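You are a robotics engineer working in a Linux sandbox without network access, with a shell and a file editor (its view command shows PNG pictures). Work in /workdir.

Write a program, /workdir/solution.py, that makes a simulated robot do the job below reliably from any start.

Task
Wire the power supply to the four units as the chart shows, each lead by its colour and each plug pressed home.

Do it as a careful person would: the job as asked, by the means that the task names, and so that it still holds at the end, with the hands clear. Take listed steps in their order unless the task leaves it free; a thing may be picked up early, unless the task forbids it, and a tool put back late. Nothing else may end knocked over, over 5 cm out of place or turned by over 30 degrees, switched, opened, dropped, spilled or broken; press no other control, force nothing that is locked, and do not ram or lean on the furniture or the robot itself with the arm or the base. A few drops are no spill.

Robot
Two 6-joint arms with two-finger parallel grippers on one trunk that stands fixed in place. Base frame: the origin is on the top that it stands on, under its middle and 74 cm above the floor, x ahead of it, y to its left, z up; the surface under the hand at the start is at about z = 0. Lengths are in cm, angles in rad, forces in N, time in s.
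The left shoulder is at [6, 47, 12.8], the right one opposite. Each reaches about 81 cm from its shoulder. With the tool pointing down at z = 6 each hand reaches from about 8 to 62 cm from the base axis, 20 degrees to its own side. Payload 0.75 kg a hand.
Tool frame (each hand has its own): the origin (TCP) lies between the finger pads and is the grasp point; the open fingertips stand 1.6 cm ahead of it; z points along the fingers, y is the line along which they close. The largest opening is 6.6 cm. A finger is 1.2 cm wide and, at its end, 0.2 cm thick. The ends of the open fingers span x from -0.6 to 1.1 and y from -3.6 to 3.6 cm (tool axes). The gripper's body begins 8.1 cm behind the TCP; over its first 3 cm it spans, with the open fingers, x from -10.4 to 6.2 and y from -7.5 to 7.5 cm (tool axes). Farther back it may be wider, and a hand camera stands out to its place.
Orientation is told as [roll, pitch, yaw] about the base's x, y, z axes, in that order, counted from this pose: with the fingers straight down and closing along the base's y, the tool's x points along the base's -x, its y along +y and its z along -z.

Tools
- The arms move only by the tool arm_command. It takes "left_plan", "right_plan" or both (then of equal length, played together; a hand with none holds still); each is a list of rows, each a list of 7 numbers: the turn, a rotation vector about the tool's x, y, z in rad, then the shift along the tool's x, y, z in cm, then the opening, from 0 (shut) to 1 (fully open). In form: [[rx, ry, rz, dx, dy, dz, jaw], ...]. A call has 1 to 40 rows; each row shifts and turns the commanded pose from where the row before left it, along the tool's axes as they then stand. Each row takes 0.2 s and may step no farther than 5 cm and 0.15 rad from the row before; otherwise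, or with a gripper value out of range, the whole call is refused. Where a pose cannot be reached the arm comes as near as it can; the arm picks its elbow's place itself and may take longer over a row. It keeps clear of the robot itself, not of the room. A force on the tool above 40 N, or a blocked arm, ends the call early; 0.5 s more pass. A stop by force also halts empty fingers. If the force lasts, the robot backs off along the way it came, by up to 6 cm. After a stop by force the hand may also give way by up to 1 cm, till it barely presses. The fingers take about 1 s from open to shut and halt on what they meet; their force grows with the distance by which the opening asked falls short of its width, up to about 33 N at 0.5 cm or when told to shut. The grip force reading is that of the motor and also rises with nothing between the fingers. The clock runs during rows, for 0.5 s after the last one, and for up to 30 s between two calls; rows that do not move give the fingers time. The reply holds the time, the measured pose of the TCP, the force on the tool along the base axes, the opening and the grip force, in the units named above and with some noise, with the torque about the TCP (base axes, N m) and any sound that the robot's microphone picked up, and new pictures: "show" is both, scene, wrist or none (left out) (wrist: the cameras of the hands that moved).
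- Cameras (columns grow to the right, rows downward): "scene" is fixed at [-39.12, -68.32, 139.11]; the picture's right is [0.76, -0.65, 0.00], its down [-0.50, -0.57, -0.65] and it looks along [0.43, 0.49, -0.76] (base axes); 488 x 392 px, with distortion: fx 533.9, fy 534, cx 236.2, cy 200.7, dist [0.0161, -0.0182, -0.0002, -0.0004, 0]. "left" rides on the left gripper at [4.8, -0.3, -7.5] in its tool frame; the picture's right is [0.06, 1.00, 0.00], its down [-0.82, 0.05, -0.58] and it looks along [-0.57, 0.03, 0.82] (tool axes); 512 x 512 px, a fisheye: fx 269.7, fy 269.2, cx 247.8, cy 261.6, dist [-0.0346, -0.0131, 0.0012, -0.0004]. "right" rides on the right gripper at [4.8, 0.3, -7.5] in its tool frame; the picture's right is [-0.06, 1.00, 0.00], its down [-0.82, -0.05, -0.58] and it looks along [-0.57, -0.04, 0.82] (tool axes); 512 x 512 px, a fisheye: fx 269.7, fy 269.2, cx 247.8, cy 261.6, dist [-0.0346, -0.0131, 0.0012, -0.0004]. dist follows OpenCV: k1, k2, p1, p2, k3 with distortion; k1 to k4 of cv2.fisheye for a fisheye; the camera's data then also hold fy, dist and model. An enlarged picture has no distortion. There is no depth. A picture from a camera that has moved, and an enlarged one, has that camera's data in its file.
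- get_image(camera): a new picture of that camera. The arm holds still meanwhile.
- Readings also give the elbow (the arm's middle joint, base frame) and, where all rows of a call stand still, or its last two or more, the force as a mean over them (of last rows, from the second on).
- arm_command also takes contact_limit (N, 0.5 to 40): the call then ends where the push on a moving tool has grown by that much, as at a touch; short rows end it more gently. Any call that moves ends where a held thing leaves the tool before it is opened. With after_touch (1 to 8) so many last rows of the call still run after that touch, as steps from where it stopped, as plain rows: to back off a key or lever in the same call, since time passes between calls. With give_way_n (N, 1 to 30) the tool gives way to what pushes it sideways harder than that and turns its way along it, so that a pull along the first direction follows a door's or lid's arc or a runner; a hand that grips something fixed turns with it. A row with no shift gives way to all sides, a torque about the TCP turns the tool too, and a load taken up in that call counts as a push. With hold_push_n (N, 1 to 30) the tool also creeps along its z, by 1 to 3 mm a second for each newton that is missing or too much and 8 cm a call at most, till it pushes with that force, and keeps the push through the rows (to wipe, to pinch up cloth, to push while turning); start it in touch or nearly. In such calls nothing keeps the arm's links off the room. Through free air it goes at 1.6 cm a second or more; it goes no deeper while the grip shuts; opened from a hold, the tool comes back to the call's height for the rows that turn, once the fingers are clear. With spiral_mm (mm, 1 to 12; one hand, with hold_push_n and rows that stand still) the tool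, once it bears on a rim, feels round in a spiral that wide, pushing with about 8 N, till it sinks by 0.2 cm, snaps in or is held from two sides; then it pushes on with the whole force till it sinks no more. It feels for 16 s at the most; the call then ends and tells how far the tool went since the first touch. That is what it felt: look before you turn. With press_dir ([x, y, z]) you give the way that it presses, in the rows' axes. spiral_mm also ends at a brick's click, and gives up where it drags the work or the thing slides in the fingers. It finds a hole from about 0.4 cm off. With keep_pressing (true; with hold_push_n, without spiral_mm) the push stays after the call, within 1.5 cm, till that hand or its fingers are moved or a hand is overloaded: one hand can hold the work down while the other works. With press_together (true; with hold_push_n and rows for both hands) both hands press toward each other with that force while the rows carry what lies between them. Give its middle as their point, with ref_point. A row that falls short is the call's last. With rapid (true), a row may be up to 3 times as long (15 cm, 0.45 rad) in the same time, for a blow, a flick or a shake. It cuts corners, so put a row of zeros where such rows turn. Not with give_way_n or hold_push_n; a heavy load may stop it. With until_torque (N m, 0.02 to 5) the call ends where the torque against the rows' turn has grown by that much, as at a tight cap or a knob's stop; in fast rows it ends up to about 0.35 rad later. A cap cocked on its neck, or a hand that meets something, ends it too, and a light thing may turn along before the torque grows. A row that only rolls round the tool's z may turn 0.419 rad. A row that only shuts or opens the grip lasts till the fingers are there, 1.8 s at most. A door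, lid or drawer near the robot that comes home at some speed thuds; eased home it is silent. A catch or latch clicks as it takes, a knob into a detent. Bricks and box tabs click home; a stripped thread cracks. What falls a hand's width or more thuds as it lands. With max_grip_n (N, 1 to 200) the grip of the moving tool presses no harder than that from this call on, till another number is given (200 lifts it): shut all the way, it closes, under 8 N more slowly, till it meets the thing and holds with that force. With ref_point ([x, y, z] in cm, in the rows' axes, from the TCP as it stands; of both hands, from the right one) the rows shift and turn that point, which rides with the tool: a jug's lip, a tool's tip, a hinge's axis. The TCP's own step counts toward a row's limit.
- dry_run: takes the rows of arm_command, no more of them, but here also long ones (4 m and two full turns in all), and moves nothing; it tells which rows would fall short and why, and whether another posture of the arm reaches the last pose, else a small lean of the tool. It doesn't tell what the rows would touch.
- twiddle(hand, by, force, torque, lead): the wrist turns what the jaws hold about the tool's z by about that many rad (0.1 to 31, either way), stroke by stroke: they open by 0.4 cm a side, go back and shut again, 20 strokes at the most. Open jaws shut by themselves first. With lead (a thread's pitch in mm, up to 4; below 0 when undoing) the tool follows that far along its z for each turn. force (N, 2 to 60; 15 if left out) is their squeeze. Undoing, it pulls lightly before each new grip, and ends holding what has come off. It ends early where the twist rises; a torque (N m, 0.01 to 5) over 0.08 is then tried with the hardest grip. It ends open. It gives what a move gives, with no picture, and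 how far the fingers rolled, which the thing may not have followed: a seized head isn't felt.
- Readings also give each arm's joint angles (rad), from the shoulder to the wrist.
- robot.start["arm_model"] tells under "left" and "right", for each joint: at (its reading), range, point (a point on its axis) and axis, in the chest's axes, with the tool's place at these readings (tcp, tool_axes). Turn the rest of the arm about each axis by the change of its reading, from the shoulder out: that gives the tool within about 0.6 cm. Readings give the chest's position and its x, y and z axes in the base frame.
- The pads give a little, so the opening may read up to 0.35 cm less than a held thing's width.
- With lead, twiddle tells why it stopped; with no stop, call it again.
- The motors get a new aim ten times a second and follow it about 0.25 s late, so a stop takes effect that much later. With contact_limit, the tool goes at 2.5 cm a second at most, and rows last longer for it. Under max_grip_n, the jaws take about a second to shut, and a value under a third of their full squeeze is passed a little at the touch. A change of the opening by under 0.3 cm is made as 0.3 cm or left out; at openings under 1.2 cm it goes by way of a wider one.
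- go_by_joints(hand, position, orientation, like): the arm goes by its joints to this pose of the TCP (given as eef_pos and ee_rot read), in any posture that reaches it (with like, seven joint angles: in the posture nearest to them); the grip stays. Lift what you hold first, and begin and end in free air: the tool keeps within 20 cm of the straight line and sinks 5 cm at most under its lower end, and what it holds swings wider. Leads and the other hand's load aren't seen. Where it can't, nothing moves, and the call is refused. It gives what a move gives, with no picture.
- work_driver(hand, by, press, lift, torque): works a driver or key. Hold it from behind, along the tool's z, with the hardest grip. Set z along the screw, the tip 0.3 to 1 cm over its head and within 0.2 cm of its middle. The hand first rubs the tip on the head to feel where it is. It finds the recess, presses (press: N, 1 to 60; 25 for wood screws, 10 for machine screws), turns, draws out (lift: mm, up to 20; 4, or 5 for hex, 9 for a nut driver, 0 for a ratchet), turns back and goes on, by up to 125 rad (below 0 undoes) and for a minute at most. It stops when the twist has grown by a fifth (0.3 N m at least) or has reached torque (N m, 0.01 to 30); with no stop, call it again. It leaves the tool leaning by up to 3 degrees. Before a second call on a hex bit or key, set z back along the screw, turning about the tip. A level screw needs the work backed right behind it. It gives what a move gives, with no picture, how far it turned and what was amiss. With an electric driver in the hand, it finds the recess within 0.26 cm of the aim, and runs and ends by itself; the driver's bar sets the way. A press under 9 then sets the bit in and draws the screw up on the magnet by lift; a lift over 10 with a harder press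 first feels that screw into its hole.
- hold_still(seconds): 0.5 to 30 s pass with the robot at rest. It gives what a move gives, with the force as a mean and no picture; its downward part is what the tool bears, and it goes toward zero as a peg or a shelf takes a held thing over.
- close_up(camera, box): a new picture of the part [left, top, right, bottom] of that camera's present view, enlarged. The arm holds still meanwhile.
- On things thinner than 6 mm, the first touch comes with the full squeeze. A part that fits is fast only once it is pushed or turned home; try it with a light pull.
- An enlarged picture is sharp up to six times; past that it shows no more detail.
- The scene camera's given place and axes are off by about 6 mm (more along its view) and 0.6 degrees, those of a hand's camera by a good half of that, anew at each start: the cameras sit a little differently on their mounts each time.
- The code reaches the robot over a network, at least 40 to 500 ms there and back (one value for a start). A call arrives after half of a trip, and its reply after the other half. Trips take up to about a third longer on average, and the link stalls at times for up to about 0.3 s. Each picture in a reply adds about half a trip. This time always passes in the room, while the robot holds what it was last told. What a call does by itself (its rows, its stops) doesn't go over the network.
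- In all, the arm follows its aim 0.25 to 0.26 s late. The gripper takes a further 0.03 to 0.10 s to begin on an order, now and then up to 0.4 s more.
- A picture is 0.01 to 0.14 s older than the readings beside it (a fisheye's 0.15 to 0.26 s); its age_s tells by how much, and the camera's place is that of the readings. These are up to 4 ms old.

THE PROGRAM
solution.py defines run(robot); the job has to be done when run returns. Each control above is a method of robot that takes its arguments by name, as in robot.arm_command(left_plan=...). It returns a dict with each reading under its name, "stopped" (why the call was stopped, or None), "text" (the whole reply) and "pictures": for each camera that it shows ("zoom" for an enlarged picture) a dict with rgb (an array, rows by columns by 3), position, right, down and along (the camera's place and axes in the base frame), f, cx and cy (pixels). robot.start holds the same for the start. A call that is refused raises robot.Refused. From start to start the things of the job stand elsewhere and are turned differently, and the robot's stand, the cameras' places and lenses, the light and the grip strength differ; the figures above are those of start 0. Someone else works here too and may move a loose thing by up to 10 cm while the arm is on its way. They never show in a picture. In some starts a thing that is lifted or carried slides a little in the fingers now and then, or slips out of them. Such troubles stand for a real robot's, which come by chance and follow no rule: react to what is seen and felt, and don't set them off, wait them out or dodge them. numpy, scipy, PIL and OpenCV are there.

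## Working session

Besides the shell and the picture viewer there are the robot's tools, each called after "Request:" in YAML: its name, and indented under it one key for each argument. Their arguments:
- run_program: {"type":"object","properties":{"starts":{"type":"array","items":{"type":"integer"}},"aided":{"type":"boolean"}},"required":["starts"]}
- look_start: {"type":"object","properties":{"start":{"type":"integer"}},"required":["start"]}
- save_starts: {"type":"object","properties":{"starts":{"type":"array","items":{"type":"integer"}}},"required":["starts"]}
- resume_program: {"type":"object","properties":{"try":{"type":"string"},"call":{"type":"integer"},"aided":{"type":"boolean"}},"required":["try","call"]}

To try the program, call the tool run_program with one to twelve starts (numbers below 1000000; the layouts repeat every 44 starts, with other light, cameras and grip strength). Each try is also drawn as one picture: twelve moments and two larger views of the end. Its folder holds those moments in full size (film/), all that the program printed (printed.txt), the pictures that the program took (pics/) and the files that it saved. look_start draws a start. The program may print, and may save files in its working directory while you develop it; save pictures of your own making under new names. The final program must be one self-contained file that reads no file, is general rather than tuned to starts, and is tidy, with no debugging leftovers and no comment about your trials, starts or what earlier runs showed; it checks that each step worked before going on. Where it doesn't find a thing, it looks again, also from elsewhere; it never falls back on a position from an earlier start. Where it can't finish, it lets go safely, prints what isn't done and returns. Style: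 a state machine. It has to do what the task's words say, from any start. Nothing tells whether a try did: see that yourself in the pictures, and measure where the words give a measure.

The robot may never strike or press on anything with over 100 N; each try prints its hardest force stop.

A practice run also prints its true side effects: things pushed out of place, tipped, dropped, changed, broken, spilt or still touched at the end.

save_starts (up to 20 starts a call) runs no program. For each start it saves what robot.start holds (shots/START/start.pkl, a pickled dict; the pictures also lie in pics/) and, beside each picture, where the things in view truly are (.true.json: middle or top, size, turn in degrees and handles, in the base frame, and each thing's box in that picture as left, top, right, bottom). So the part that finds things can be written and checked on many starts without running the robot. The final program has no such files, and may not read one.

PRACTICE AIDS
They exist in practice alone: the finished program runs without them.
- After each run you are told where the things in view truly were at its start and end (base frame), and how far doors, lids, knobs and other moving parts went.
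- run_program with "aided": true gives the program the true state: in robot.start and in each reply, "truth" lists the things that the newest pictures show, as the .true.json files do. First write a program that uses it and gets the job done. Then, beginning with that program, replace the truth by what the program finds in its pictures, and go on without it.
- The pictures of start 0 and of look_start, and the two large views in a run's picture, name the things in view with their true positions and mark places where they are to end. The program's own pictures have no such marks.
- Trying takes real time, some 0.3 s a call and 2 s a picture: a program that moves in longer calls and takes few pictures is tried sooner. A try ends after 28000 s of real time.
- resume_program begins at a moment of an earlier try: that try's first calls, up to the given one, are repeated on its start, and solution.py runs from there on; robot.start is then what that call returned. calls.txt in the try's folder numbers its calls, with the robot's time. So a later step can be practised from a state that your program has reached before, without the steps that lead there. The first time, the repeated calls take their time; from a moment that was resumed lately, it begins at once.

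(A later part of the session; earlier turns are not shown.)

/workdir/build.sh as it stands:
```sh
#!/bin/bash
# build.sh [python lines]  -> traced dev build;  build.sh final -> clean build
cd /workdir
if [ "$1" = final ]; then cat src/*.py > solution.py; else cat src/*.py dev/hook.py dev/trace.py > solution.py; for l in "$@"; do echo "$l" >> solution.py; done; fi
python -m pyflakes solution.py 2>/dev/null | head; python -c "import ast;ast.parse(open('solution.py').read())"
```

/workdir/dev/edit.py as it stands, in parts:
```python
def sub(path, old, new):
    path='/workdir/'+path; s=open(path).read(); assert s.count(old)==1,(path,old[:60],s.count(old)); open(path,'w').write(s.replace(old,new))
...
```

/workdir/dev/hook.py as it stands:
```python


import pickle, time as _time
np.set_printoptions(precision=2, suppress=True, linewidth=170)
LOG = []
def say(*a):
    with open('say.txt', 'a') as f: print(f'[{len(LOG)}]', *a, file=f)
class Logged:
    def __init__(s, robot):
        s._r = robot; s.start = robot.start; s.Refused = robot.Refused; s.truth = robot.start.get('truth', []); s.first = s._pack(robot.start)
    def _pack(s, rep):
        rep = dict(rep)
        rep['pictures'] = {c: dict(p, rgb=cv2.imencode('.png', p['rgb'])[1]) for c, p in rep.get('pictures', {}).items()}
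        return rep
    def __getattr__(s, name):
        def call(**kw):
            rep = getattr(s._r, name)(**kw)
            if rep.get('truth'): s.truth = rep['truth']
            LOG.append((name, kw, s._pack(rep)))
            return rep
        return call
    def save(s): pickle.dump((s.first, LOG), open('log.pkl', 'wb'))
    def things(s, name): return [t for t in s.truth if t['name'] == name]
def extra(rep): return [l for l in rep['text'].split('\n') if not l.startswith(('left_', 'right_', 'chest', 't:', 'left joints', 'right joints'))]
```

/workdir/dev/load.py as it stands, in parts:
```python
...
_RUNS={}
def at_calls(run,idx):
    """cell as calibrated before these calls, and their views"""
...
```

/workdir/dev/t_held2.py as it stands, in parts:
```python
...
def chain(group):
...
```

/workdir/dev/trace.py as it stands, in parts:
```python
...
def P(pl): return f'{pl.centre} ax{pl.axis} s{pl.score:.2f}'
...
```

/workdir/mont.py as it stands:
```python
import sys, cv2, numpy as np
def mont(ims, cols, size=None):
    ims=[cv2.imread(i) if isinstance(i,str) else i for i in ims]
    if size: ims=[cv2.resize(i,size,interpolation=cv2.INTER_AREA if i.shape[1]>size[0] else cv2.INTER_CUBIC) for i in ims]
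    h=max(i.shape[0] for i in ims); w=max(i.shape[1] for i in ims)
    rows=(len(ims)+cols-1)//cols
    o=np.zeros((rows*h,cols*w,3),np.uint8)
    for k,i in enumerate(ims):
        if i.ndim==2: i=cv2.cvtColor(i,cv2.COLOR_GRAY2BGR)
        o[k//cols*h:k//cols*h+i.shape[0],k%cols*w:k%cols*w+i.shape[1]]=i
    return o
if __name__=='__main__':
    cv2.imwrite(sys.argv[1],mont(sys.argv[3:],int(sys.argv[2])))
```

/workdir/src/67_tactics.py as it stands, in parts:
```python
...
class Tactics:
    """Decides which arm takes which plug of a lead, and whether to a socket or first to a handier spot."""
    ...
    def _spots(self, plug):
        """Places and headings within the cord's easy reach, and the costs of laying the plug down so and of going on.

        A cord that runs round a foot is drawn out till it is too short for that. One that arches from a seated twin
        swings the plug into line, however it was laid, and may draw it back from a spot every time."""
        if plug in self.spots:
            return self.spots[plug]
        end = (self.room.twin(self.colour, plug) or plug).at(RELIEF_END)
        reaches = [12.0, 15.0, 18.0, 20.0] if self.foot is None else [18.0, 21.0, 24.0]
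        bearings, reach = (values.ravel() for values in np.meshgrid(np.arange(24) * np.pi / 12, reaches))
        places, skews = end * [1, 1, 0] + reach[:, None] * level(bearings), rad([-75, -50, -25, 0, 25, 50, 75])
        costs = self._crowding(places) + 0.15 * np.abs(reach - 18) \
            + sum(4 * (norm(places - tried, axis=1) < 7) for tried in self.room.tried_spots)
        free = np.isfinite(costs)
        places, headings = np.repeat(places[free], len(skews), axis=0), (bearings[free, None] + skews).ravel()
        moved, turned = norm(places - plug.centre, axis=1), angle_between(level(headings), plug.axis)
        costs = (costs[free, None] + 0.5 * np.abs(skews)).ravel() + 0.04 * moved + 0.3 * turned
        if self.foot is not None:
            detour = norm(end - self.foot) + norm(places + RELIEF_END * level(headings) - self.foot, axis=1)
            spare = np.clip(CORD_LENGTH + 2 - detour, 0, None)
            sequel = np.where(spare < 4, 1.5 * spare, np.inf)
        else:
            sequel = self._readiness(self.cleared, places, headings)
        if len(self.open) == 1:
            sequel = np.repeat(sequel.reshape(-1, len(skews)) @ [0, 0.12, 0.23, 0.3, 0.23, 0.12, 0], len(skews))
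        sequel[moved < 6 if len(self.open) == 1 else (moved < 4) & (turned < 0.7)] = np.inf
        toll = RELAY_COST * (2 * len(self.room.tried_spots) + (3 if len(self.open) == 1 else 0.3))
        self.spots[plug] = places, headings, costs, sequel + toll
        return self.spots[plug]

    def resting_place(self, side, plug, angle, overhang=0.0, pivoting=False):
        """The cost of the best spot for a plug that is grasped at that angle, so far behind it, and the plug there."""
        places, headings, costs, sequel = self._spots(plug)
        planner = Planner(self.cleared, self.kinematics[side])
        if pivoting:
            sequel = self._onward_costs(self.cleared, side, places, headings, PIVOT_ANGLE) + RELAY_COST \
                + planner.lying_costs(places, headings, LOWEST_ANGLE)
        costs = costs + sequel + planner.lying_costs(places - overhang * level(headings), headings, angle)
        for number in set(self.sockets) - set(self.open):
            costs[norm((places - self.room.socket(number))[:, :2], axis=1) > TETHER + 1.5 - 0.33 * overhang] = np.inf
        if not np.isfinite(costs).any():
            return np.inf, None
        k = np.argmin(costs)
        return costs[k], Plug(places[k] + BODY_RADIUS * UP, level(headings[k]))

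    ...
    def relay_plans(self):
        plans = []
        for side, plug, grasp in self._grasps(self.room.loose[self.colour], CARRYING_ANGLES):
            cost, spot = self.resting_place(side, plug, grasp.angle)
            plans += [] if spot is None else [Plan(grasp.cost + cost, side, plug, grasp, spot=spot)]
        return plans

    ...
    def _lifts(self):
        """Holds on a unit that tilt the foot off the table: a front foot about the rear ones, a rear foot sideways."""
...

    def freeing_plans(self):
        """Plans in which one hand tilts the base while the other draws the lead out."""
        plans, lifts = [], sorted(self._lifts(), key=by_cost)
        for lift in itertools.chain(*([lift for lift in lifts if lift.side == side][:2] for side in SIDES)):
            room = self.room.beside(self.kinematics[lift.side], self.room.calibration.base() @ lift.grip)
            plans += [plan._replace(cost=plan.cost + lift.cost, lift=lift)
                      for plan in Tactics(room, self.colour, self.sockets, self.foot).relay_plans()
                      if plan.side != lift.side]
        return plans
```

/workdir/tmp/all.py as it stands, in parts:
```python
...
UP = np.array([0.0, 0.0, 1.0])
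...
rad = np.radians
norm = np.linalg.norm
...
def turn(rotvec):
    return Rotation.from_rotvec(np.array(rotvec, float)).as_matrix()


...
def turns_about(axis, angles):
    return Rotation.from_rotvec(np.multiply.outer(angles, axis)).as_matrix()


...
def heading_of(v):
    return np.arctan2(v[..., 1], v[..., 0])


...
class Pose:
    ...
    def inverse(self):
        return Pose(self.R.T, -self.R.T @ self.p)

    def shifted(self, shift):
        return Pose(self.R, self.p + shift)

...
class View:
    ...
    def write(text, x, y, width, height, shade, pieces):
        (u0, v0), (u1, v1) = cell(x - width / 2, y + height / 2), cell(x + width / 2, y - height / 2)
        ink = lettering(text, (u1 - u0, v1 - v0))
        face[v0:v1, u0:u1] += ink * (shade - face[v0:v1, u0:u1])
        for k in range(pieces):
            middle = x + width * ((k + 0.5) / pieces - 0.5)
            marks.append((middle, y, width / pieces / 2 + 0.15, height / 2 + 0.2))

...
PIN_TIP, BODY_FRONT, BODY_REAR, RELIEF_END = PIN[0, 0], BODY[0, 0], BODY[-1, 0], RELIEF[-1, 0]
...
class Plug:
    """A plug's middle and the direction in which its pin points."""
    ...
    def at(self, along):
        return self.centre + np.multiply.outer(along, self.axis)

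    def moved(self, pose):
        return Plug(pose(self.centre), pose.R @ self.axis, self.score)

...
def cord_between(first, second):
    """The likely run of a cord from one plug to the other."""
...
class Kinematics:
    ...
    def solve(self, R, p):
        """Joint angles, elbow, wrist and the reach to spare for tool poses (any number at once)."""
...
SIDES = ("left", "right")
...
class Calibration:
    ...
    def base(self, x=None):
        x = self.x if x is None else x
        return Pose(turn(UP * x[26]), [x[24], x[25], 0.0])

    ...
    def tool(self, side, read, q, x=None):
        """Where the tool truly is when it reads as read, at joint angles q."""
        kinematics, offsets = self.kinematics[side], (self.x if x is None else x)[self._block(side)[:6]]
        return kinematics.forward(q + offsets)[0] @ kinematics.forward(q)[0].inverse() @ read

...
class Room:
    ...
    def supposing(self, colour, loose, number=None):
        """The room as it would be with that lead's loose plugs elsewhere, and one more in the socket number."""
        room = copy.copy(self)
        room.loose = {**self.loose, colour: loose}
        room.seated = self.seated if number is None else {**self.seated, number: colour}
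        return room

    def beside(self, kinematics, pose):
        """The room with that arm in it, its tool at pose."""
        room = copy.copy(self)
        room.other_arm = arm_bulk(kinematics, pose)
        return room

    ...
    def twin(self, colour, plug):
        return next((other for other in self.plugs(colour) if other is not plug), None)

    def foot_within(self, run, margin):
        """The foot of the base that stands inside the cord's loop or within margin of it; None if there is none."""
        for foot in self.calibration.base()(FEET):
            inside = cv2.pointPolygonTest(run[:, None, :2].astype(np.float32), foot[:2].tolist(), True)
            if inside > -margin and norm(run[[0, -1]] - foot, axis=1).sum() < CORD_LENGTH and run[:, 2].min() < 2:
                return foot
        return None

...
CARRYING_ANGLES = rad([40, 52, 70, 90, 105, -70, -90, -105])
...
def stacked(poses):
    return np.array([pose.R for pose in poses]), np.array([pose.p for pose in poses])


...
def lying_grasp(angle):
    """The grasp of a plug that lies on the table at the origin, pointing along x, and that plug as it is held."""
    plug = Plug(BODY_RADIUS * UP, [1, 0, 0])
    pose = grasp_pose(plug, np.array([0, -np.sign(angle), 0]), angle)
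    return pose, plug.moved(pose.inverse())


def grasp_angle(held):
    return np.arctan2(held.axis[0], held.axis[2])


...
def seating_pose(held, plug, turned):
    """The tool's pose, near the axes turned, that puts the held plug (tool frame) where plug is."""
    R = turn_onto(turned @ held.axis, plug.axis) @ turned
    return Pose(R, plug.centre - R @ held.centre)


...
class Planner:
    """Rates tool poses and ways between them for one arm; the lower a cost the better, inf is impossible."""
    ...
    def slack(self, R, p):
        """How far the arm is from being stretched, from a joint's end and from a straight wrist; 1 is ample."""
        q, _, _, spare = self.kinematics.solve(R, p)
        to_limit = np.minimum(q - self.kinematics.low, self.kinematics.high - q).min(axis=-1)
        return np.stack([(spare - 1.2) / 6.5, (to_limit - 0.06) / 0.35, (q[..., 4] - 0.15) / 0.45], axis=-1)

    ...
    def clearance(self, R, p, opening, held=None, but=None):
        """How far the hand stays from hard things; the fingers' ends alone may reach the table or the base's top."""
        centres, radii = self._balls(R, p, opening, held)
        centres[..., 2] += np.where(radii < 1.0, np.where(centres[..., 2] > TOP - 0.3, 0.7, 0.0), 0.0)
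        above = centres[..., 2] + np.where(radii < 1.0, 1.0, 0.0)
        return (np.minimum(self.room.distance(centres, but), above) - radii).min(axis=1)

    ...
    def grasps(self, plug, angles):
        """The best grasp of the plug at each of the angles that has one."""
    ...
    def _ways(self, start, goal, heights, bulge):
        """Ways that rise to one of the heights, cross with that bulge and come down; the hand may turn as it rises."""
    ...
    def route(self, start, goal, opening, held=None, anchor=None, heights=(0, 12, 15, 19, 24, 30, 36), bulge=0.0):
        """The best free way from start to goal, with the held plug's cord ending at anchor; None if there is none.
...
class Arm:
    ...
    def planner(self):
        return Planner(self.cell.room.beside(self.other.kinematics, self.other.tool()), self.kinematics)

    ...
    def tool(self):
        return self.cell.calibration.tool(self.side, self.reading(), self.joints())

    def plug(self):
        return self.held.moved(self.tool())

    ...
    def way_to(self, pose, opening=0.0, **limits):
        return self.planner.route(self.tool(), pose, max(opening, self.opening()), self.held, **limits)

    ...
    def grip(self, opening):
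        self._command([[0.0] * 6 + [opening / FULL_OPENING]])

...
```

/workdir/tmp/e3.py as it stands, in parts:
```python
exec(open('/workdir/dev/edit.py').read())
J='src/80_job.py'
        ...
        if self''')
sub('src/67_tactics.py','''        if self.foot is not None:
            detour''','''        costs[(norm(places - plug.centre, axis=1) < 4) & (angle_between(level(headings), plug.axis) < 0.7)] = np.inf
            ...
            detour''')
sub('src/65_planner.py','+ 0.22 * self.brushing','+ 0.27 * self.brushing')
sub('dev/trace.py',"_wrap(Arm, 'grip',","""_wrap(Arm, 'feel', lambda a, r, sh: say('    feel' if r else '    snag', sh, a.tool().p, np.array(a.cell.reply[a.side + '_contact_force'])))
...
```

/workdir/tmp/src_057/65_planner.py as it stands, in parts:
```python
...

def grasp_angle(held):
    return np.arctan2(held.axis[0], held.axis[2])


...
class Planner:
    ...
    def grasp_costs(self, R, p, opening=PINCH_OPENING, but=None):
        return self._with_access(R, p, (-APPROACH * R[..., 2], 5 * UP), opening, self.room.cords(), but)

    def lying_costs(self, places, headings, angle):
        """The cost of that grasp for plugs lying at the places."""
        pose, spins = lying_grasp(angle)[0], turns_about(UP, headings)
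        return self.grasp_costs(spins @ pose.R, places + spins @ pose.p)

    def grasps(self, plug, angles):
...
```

```bash
cd /workdir && cat > tmp/noway.py <<'EOF'
exec(open('/workdir/dev/load.py').read())
cell,views,tr=at_calls('062_start145',[177])
room=cell.room
print([ (p.centre,p.axis) for p in room.loose['red']])
foot=room.foot_within(cord_between(*room.loose['red']),1.6); print(foot)
T=Tactics(room,'red',[0,6],foot)
t=time.time(); plans=sorted(T.freeing_plans(),key=by_cost); print(time.time()-t)
for p in plans:
    kin=T.kinematics
    r2=room.supposing('red',[q for q in room.loose['red'] if q is not p.plug]).beside(kin[p.lift.side],cell.calibration.base()@p.lift.grip)
    held=p.plug.moved(p.grasp.pose.inverse())
    pose=seating_pose(held,p.spot,turn(UP*heading_of(p.spot.axis))@lying_grasp(p.grasp.angle)[0].R).shifted(3*UP)
    start=p.grasp.pose.shifted(2*UP)
    t=time.time(); w=Planner(r2,kin[p.side]).route(start,pose,1.1,held,room.twin('red',p.plug).at(RELIEF_END))
    w0=Planner(room,kin[p.side]).route(start,pose,1.1,held)
    print(p.side,round(np.degrees(p.grasp.angle)),f'{p.cost:.1f}',p.plug.centre,p.spot.centre,p.lift.grip.p,w and len(w),w0 and len(w0),f'{time.time()-t:.1f}s',kin[p.side].solve(start.R,start.p)[0],kin[p.side].solve(pose.R,pose.p)[0], Planner(r2,kin[p.side]).clearance(*stacked([start,pose]),1.1,held))
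print(kin['right'].low,kin['right'].high)
first,log=_RUNS['062_start145'][0]
cell.reply=next(x[2] for x in log[234::-1] if 'left_eef_pos' in x[2])
a=cell.arms['right']; p=plans[0]
a.held=Plug([-0.26,0,1.95],[-0.94,0,0.33]); room.loose['red'].remove(p.plug)
pose=seating_pose(a.held,p.spot,turn(UP*heading_of(p.spot.axis))@lying_grasp(grasp_angle(a.held))[0].R).shifted(3*UP)
print(a.tool().p,pose.p,a.planner.clearance(*stacked([a.tool(),pose]),1.1,a.held),a.planner.slack(*stacked([a.tool(),pose])),a.way_to(pose))
for k,poses in enumerate(a.planner._ways(a.tool(),pose,(0,12),np.zeros(3))):
    R,pp=stacked([a.tool()]+poses); print(k,a.planner.clearance(R,pp,1.1,a.held),a.planner.slack(R,pp).min(0))
    if k>3: break
EOF
python tmp/noway.py
```

```text
[(array([ 34.06, -13.16,   0.7 ]), array([-0.91, -0.4 , -0.01])), (array([32.62, -9.87,  0.68]), array([-0.9 , -0.43,  0.  ]))]
[45.18 -6.18  0.  ]
1.4723870754241943
right -70 11.5 [ 34.06 -13.16   0.7 ] [ 19.09 -17.9    0.64] [ 9.9  -2.44  4.94] 49 47 1.6s [0.53 0.62 1.55 0.79 1.42 2.8 ] [ 0.97  0.19  1.99  0.29  1.2  -2.4 ] [3.05 3.14]
right -70 11.5 [ 34.06 -13.16   0.7 ] [ 19.09 -17.9    0.64] [ 9.9  -2.44  4.94] 49 47 1.6s [0.53 0.62 1.55 0.79 1.42 2.8 ] [ 0.97  0.19  1.99  0.29  1.2  -2.4 ] [3.05 3.14]
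[-3.05 -1.82  0.03 -3.05 -1.83 -3.05] [3.05 1.22 3.11 3.05 2.2  3.05]
[ 33.97 -13.82   3.46] [ 19.97 -17.82   5.39] [1.72 3.16] [[1.9  0.46 2.83]
 [3.3  1.72 2.34]] None
0 [ 1.72  1.72  0.04 -1.14 -1.47 -0.83  0.47  2.08  3.16  3.16] [ 1.9  -0.23  2.29]
1 [ 1.72  1.72  1.19  0.92  0.94  1.25  1.79  1.93  1.42  0.79  0.34  0.13  0.19  0.48  0.88  0.05 -0.63 -1.5  -2.01 -2.02 -1.6  -2.14 -2.14 -1.59 -0.67 -1.17 -2.78 -4.26
 -5.03 -4.97 -4.1  -2.56 -0.88  0.39  0.31  0.2   0.48  1.12  1.18  1.42  1.98  2.8   3.16  3.16] [1.9  0.46 2.34]
2 [ 1.72  1.72  1.05  0.65  0.56  0.79  1.28  1.21  0.67 -0.05 -0.55 -0.77 -0.68 -0.31 -0.32 -1.14 -1.71 -2.54 -2.88 -2.58 -2.52 -2.79 -2.43 -1.59 -1.01 -2.42 -4.03 -5.45
 -5.35 -5.11 -3.63 -1.97 -0.42 -0.24  0.16  0.21  0.61  1.19  1.18  1.48  2.05  2.85  3.16  3.16] [1.9  0.46 2.34]
3 [1.72 1.84 1.6  0.71 1.01 1.18 1.74 2.41 2.97 3.9  4.12 3.33 3.   3.16] [ 1.67 -0.25  2.34]
4 [ 1.72  1.7   2.18  1.76  1.33  0.85  0.39 -0.01 -0.33 -0.59 -0.39 -0.51  0.64  2.66  4.12  3.33  3.    3.16] [ 1.2  -0.35  2.34]
```

```bash
cd /workdir && cat > tmp/hookplans.py <<'EOF'
exec(open('/workdir/dev/load.py').read())
import re
from multiprocessing import Pool
def one(run):
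    out=[]
    L=open(f'/workdir/runs/{run}/say.txt').read().split('\n')
    for l in L:
        m=re.match(r'\[(\d+)\] plan \w+ \S+ cost \S+ (\w+) .*LIFT',l)
        if not m: continue
        cell,views,tr=at_calls(run,[int(m[1])]); room=cell.room; c=m[2]
        if len(room.loose[c])<2: continue
        foot=room.foot_within(cord_between(*room.loose[c]),3.5)
        if foot is None: continue
        T=Tactics(room,c,{'red':[0,6],'blue':[1,4],'yellow':[2,7],'green':[3,5]}[c],foot)
        plans=sorted(T.freeing_plans(),key=by_cost)
        if not plans: out.append(f'{run} {m[1]} none'); continue
        p=plans[0]; kin=T.kinematics
        r2=room.supposing(c,[q for q in room.loose[c] if q is not p.plug]).beside(kin[p.lift.side],cell.calibration.base()@p.lift.grip)
        held=p.plug.moved(p.grasp.pose.inverse())
        pose=seating_pose(held,p.spot,turn(UP*heading_of(p.spot.axis))@lying_grasp(p.grasp.angle)[0].R).shifted(3*UP)
        w=Planner(r2,kin[p.side]).route(p.grasp.pose.shifted(2*UP),pose,1.1,held,room.twin(c,p.plug).at(RELIEF_END))
        out.append(f'{run} {m[1]} {p.side} {round(np.degrees(p.grasp.angle))} {p.cost:.1f} {p.spot.centre[:2]} {round(np.degrees(heading_of(p.spot.axis)))} way {w and len(w)}')
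    return out
runs=[f.split('/')[-2] for f in sorted(glob.glob('/workdir/runs/0[56][0259]_*/say.txt')) if 'LIFT' in open(f).read() and f.split('/')[-2]>'055']
with Pool(6) as P:
    for o in P.map(one,runs): print('\n'.join(o))
EOF
export OMP_NUM_THREADS=1 OPENBLAS_NUM_THREADS=1; time python tmp/hookplans.py > tmp/hp0.txt
python - <<'EOF'
exec(open('dev/edit.py').read())
sub('src/65_planner.py', '''def grasp_angle(held):''', '''def lying_grasps(places, headings, angle):
    """The tool's axes and places for that grasp of plugs that lie on the table at the places."""
    pose, spins = lying_grasp(angle)[0], turns_about(UP, headings)
    return spins @ pose.R, places + spins @ pose.p


def grasp_angle(held):''')
sub('src/65_planner.py', '''        """The cost of that grasp for plugs lying at the places."""
        pose, spins = lying_grasp(angle)[0], turns_about(UP, headings)
        return self.grasp_costs(spins @ pose.R, places + spins @ pose.p)
''', '''        return self.grasp_costs(*lying_grasps(places, headings, angle))

    def spins_round(self, plug, places, headings, angle):
        """Whether the wrist has to turn the long way round to take the plug, so grasped, to each of the places."""
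        poses = lying_grasps(np.vstack([plug.centre, places]), np.r_[heading_of(plug.axis), headings], angle)
        q = self.kinematics.solve(*poses)[0]
        return np.abs(q[1:] - q[0]).max(axis=1) > np.pi
''')
sub('src/67_tactics.py', '''        for number in set(self.sockets) - set(self.open):
            costs[norm((places''', '''        if self.foot is not None:
            costs += 10 * planner.spins_round(plug, places, headings, angle)
        for number in set(self.sockets) - set(self.open):
            costs[norm((places''')
EOF
python tmp/hookplans.py > tmp/hp1.txt; awk '{print $NF}' tmp/hp0.txt | tr '\n' ' '; echo; diff tmp/hp0.txt tmp/hp1.txt
```

```text
7 11 7 12 10 8 30 10 8 40 7 25 24 8 13  8 9 56 56 8 56 49  15 
7c7
< 055_start158 38 left 90 6.1 [ 4.43 15.86] -60 way 30
---
> 055_start158 38 left -90 6.3 [ 4.43 15.86] -60 way 20
real	0m43.267s
user	1m17.908s
sys	0m2.394s
```

```bash
cd /workdir && tail -12 tmp/hp1.txt; python tmp/noway.py | head -4; cat >> tmp/noway2.py <<'EOF'
exec(open('/workdir/tmp/noway.py').read().split('t=time.time(); plans')[0])
plug=room.loose['red'][0]; kin=T.kinematics['right']; P=Planner(room,kin)
for a in rad([-70,-90,-105,70,90,105]):
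    print(np.degrees(a),kin.solve(*lying_grasps(plug.centre[None],np.r_[heading_of(plug.axis)],a))[0])
for g in P.grasps(plug,CARRYING_ANGLES): print(np.degrees(g.angle),g.cost,kin.solve(g.pose.R,g.pose.p)[0],g.pose.R[:,1],g.pose.R[:,2])
EOF
python tmp/noway2.py
```

```text
059_start77 57 right 52 6.7 [ 5.01 15.7 ] 135 way 8
059_start78 68 right 90 5.6 [  6.14 -22.52] -120 way 13

059_start82 58 left -105 9.1 [ 4.87 16.31] 150 way 8
060_start137 57 right 90 4.6 [  6.22 -16.39] -135 way 9
060_start145 57 right -70 11.8 [ 19.02 -18.03] -175 way 56
062_start13 83 right -70 11.8 [ 18.94 -18.06] -175 way 56
062_start145 83 right 105 10.7 [ 19.15 -17.85] -150 way 8
062_start145 124 right -70 11.8 [ 19.08 -17.89] -175 way 56
062_start145 177 right -70 11.5 [ 19.09 -17.9 ] -175 way 49

062_start95 85 left 90 18.8 [37.52 40.94] -60 way 15
[(array([ 34.06, -13.16,   0.7 ]), array([-0.91, -0.4 , -0.01])), (array([32.62, -9.87,  0.68]), array([-0.9 , -0.43,  0.  ]))]
[45.18 -6.18  0.  ]
1.4187664985656738
right -70 11.5 [ 34.06 -13.16   0.7 ] [ 19.09 -17.9    0.64] [ 9.9  -2.44  4.94] 49 47 1.6s [0.53 0.62 1.55 0.79 1.42 2.8 ] [ 0.97  0.19  1.99  0.29  1.2  -2.4 ] [3.05 3.14]
[(array([ 34.06, -13.16,   0.7 ]), array([-0.91, -0.4 , -0.01])), (array([32.62, -9.87,  0.68]), array([-0.9 , -0.43,  0.  ]))]
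[45.18 -6.18  0.  ]
-70.0 [[ 0.81  0.66  1.32  0.13  1.49 -2.78]]
-90.0 [[ 0.88  0.44  1.66  0.    1.05 -2.68]]
-105.00000000000001 [[ 0.94  0.32  1.88 -0.2   0.72 -2.49]]
70.0 [[0.81 0.66 1.32 0.13 1.49 0.36]]
90.0 [[0.88 0.44 1.66 0.   1.05 0.46]]
105.00000000000001 [[ 0.94  0.32  1.88 -0.2   0.72  0.66]]
70.0 1.1095959447287105 [0.81 0.66 1.33 0.13 1.47 0.36] [-0.4   0.91 -0.  ] [-0.31 -0.14 -0.94]
90.0 1.0156932910180463 [ 0.88  0.45  1.67 -0.    1.02  0.46] [-0.4   0.91 -0.  ] [ 0.01  0.   -1.  ]
105.00000000000001 1.0959820051688296 [ 0.94  0.33  1.89 -0.21  0.69  0.67] [-0.4   0.91 -0.  ] [ 0.24  0.11 -0.96]
-70.0 1.437333278564569 [ 0.81  0.66  1.33  0.13  1.47 -2.78] [ 0.4  -0.91  0.  ] [-0.31 -0.14 -0.94]
-90.0 1.0382674328586101 [ 0.88  0.45  1.67 -0.    1.02 -2.68] [ 0.4  -0.91  0.  ] [ 0.01  0.   -1.  ]
-105.00000000000001 1.0656572205670822 [ 0.94  0.33  1.89 -0.21  0.69 -2.47] [ 0.4  -0.91  0.  ] [ 0.24  0.11 -0.96]
```

```bash
cd /workdir && export OMP_NUM_THREADS=1 OPENBLAS_NUM_THREADS=1; python - <<'EOF'
exec(open('dev/edit.py').read())
sub('src/65_planner.py', '''    def spins_round(self, plug, places, headings, angle):
        """Whether the wrist has to turn the long way round to take the plug, so grasped, to each of the places."""
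        poses = lying_grasps(np.vstack([plug.centre, places]), np.r_[heading_of(plug.axis), headings], angle)
        q = self.kinematics.solve(*poses)[0]
        return np.abs(q[1:] - q[0]).max(axis=1) > np.pi
''', '''    def spins_round(self, grasp, spot):
        """Whether the wrist has to turn the long way round to lay the plug, so grasped, on that spot."""
        end = self.kinematics.solve(*lying_grasps(spot.centre, np.r_[heading_of(spot.axis)], grasp.angle))[0]
        return np.abs(end - self.kinematics.solve(grasp.pose.R, grasp.pose.p)[0]).max() > np.pi
''')
sub('src/67_tactics.py', '''        if self.foot is not None:
            costs += 10 * planner.spins_round(plug, places, headings, angle)
''', '')
s=open('src/67_tactics.py').read()
i=s.index('    def freeing_plans(self):')
s=s[:i]+'''    def freeing_plans(self):
        """Plans in which one hand tilts the base while the other, with little room to turn, draws the lead out."""
        plans, lifts = [], sorted(self._lifts(), key=by_cost)
        for lift in itertools.chain(*([lift for lift in lifts if lift.side == side][:4] for side in SIDES)):
            room = self.room.beside(self.kinematics[lift.side], self.room.calibration.base() @ lift.grip)
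            for plan in Tactics(room, self.colour, self.sockets, self.foot).relay_plans():
                if plan.side != lift.side:
                    spins = Planner(room, self.kinematics[plan.side]).spins_round(plan.grasp, plan.spot)
                    plans.append(plan._replace(cost=plan.cost + lift.cost + 6 * spins, lift=lift))
        return plans
'''
open('src/67_tactics.py','w').write(s)
EOF
python tmp/hookplans.py > tmp/hp1.txt; diff tmp/hp0.txt tmp/hp1.txt; python tmp/noway.py 2>&1 | sed -n 3,14p | cut -c1-110
```

```text
1c1
< 055_start105 40 left 90 6.1 [ 5.88 10.67] -160 way 7
---
> 055_start105 40 left 90 6.0 [ 5.88 10.67] -160 way 7
7c7
< 055_start158 38 left 90 6.1 [ 4.43 15.86] -60 way 30
---
> 055_start158 38 left -90 6.3 [ 4.43 15.86] -60 way 20
11c11
< 059_start149 58 left 90 6.7 [ 5.79 10.95] -160 way 7
---
> 059_start149 58 left 90 5.9 [9.52 8.09] -120 way 7
14c14
< 059_start77 57 right 52 6.7 [ 5.01 15.7 ] 135 way 8
---
> 059_start77 57 right 52 6.6 [ 5.01 15.7 ] 135 way 8
19,23c19,23
< 060_start145 57 right -70 11.8 [ 19.02 -18.03] -175 way 56
< 062_start13 83 right -70 11.8 [ 18.94 -18.06] -175 way 56
< 062_start145 83 right 105 10.7 [ 19.15 -17.85] -150 way 8
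< 062_start145 124 right -70 11.8 [ 19.08 -17.89] -175 way 56
< 062_start145 177 right -70 11.5 [ 19.09 -17.9 ] -175 way 49
---
> 060_start145 57 right 70 10.9 [ 21.88 -21.75] -160 way 11
> 062_start13 83 right 70 10.7 [ 21.8  -21.79] -160 way 11
> 062_start145 83 right 105 10.4 [ 19.15 -17.85] -150 way 8
> 062_start145 124 right 70 10.5 [ 21.94 -21.62] -160 way 11
> 062_start145 177 right 105 9.9 [ 19.09 -17.9 ] -150 way 8
3.160879135131836
right 105 9.9 [ 34.06 -13.16   0.7 ] [ 19.09 -17.9    0.64] [ 9.9  -2.74  4.77] 8 12 1.2s [ 0.68  0.23  2.07  
right 105 10.0 [ 34.06 -13.16   0.7 ] [ 19.09 -17.9    0.64] [ 9.9  -2.74  4.77] 8 12 1.2s [ 0.68  0.23  2.07 
right 90 10.1 [ 34.06 -13.16   0.7 ] [ 21.95 -21.63   0.64] [ 9.9  -2.74  4.77] 7 11 1.1s [ 0.64  0.36  1.84  
right 90 10.2 [ 34.06 -13.16   0.7 ] [ 21.95 -21.63   0.64] [ 9.9  -2.74  4.77] 7 11 1.1s [ 0.64  0.36  1.84  
right 70 10.3 [ 34.06 -13.16   0.7 ] [ 21.95 -21.63   0.64] [ 9.9  -2.74  4.77] 7 11 1.0s [ 0.62  0.58  1.49  
right 70 10.4 [ 34.06 -13.16   0.7 ] [ 21.95 -21.63   0.64] [ 9.9  -2.74  4.77] 7 11 1.0s [ 0.62  0.58  1.49  
right -105 16.5 [ 34.06 -13.16   0.7 ] [ 19.09 -17.9    0.64] [ 9.9  -2.74  4.77] 41 55 1.7s [0.68 0.23 2.07 0
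right -105 16.5 [ 34.06 -13.16   0.7 ] [ 19.09 -17.9    0.64] [ 9.9  -2.74  4.77] 41 55 1.7s [0.68 0.23 2.07 0
right -70 17.5 [ 34.06 -13.16   0.7 ] [ 19.09 -17.9    0.64] [ 9.9  -2.44  4.94] 49 47 1.6s [0.53 0.62 1.55 0.
right -70 17.5 [ 34.06 -13.16   0.7 ] [ 19.09 -17.9    0.64] [ 9.9  -2.44  4.94] 49 47 1.6s [0.53 0.62 1.55 0.
right -70 17.7 [ 34.06 -13.16   0.7 ] [ 21.95 -21.63   0.64] [ 9.9  -2.74  4.77] 50 50 1.7s [0.53 0.62 1.55 0.
```

```bash
cd /workdir && ./build.sh final && awk 'length>120' solution.py | wc -l; grep -nE "open\(|pickle|truth|say\(|start [0-9]|earlier run|TODO|debug" solution.py; grep -c "" solution.py; grep -n "print(" solution.py; cp solution.py tmp/final_063.py
```

```text
0
2895
2139:                print(f"{state.name}: {setback}")
2708:            print(f"PRESS: {setback}")
2884:                print(f"Not done: socket {name} has no plug that is seen to be home.")
```

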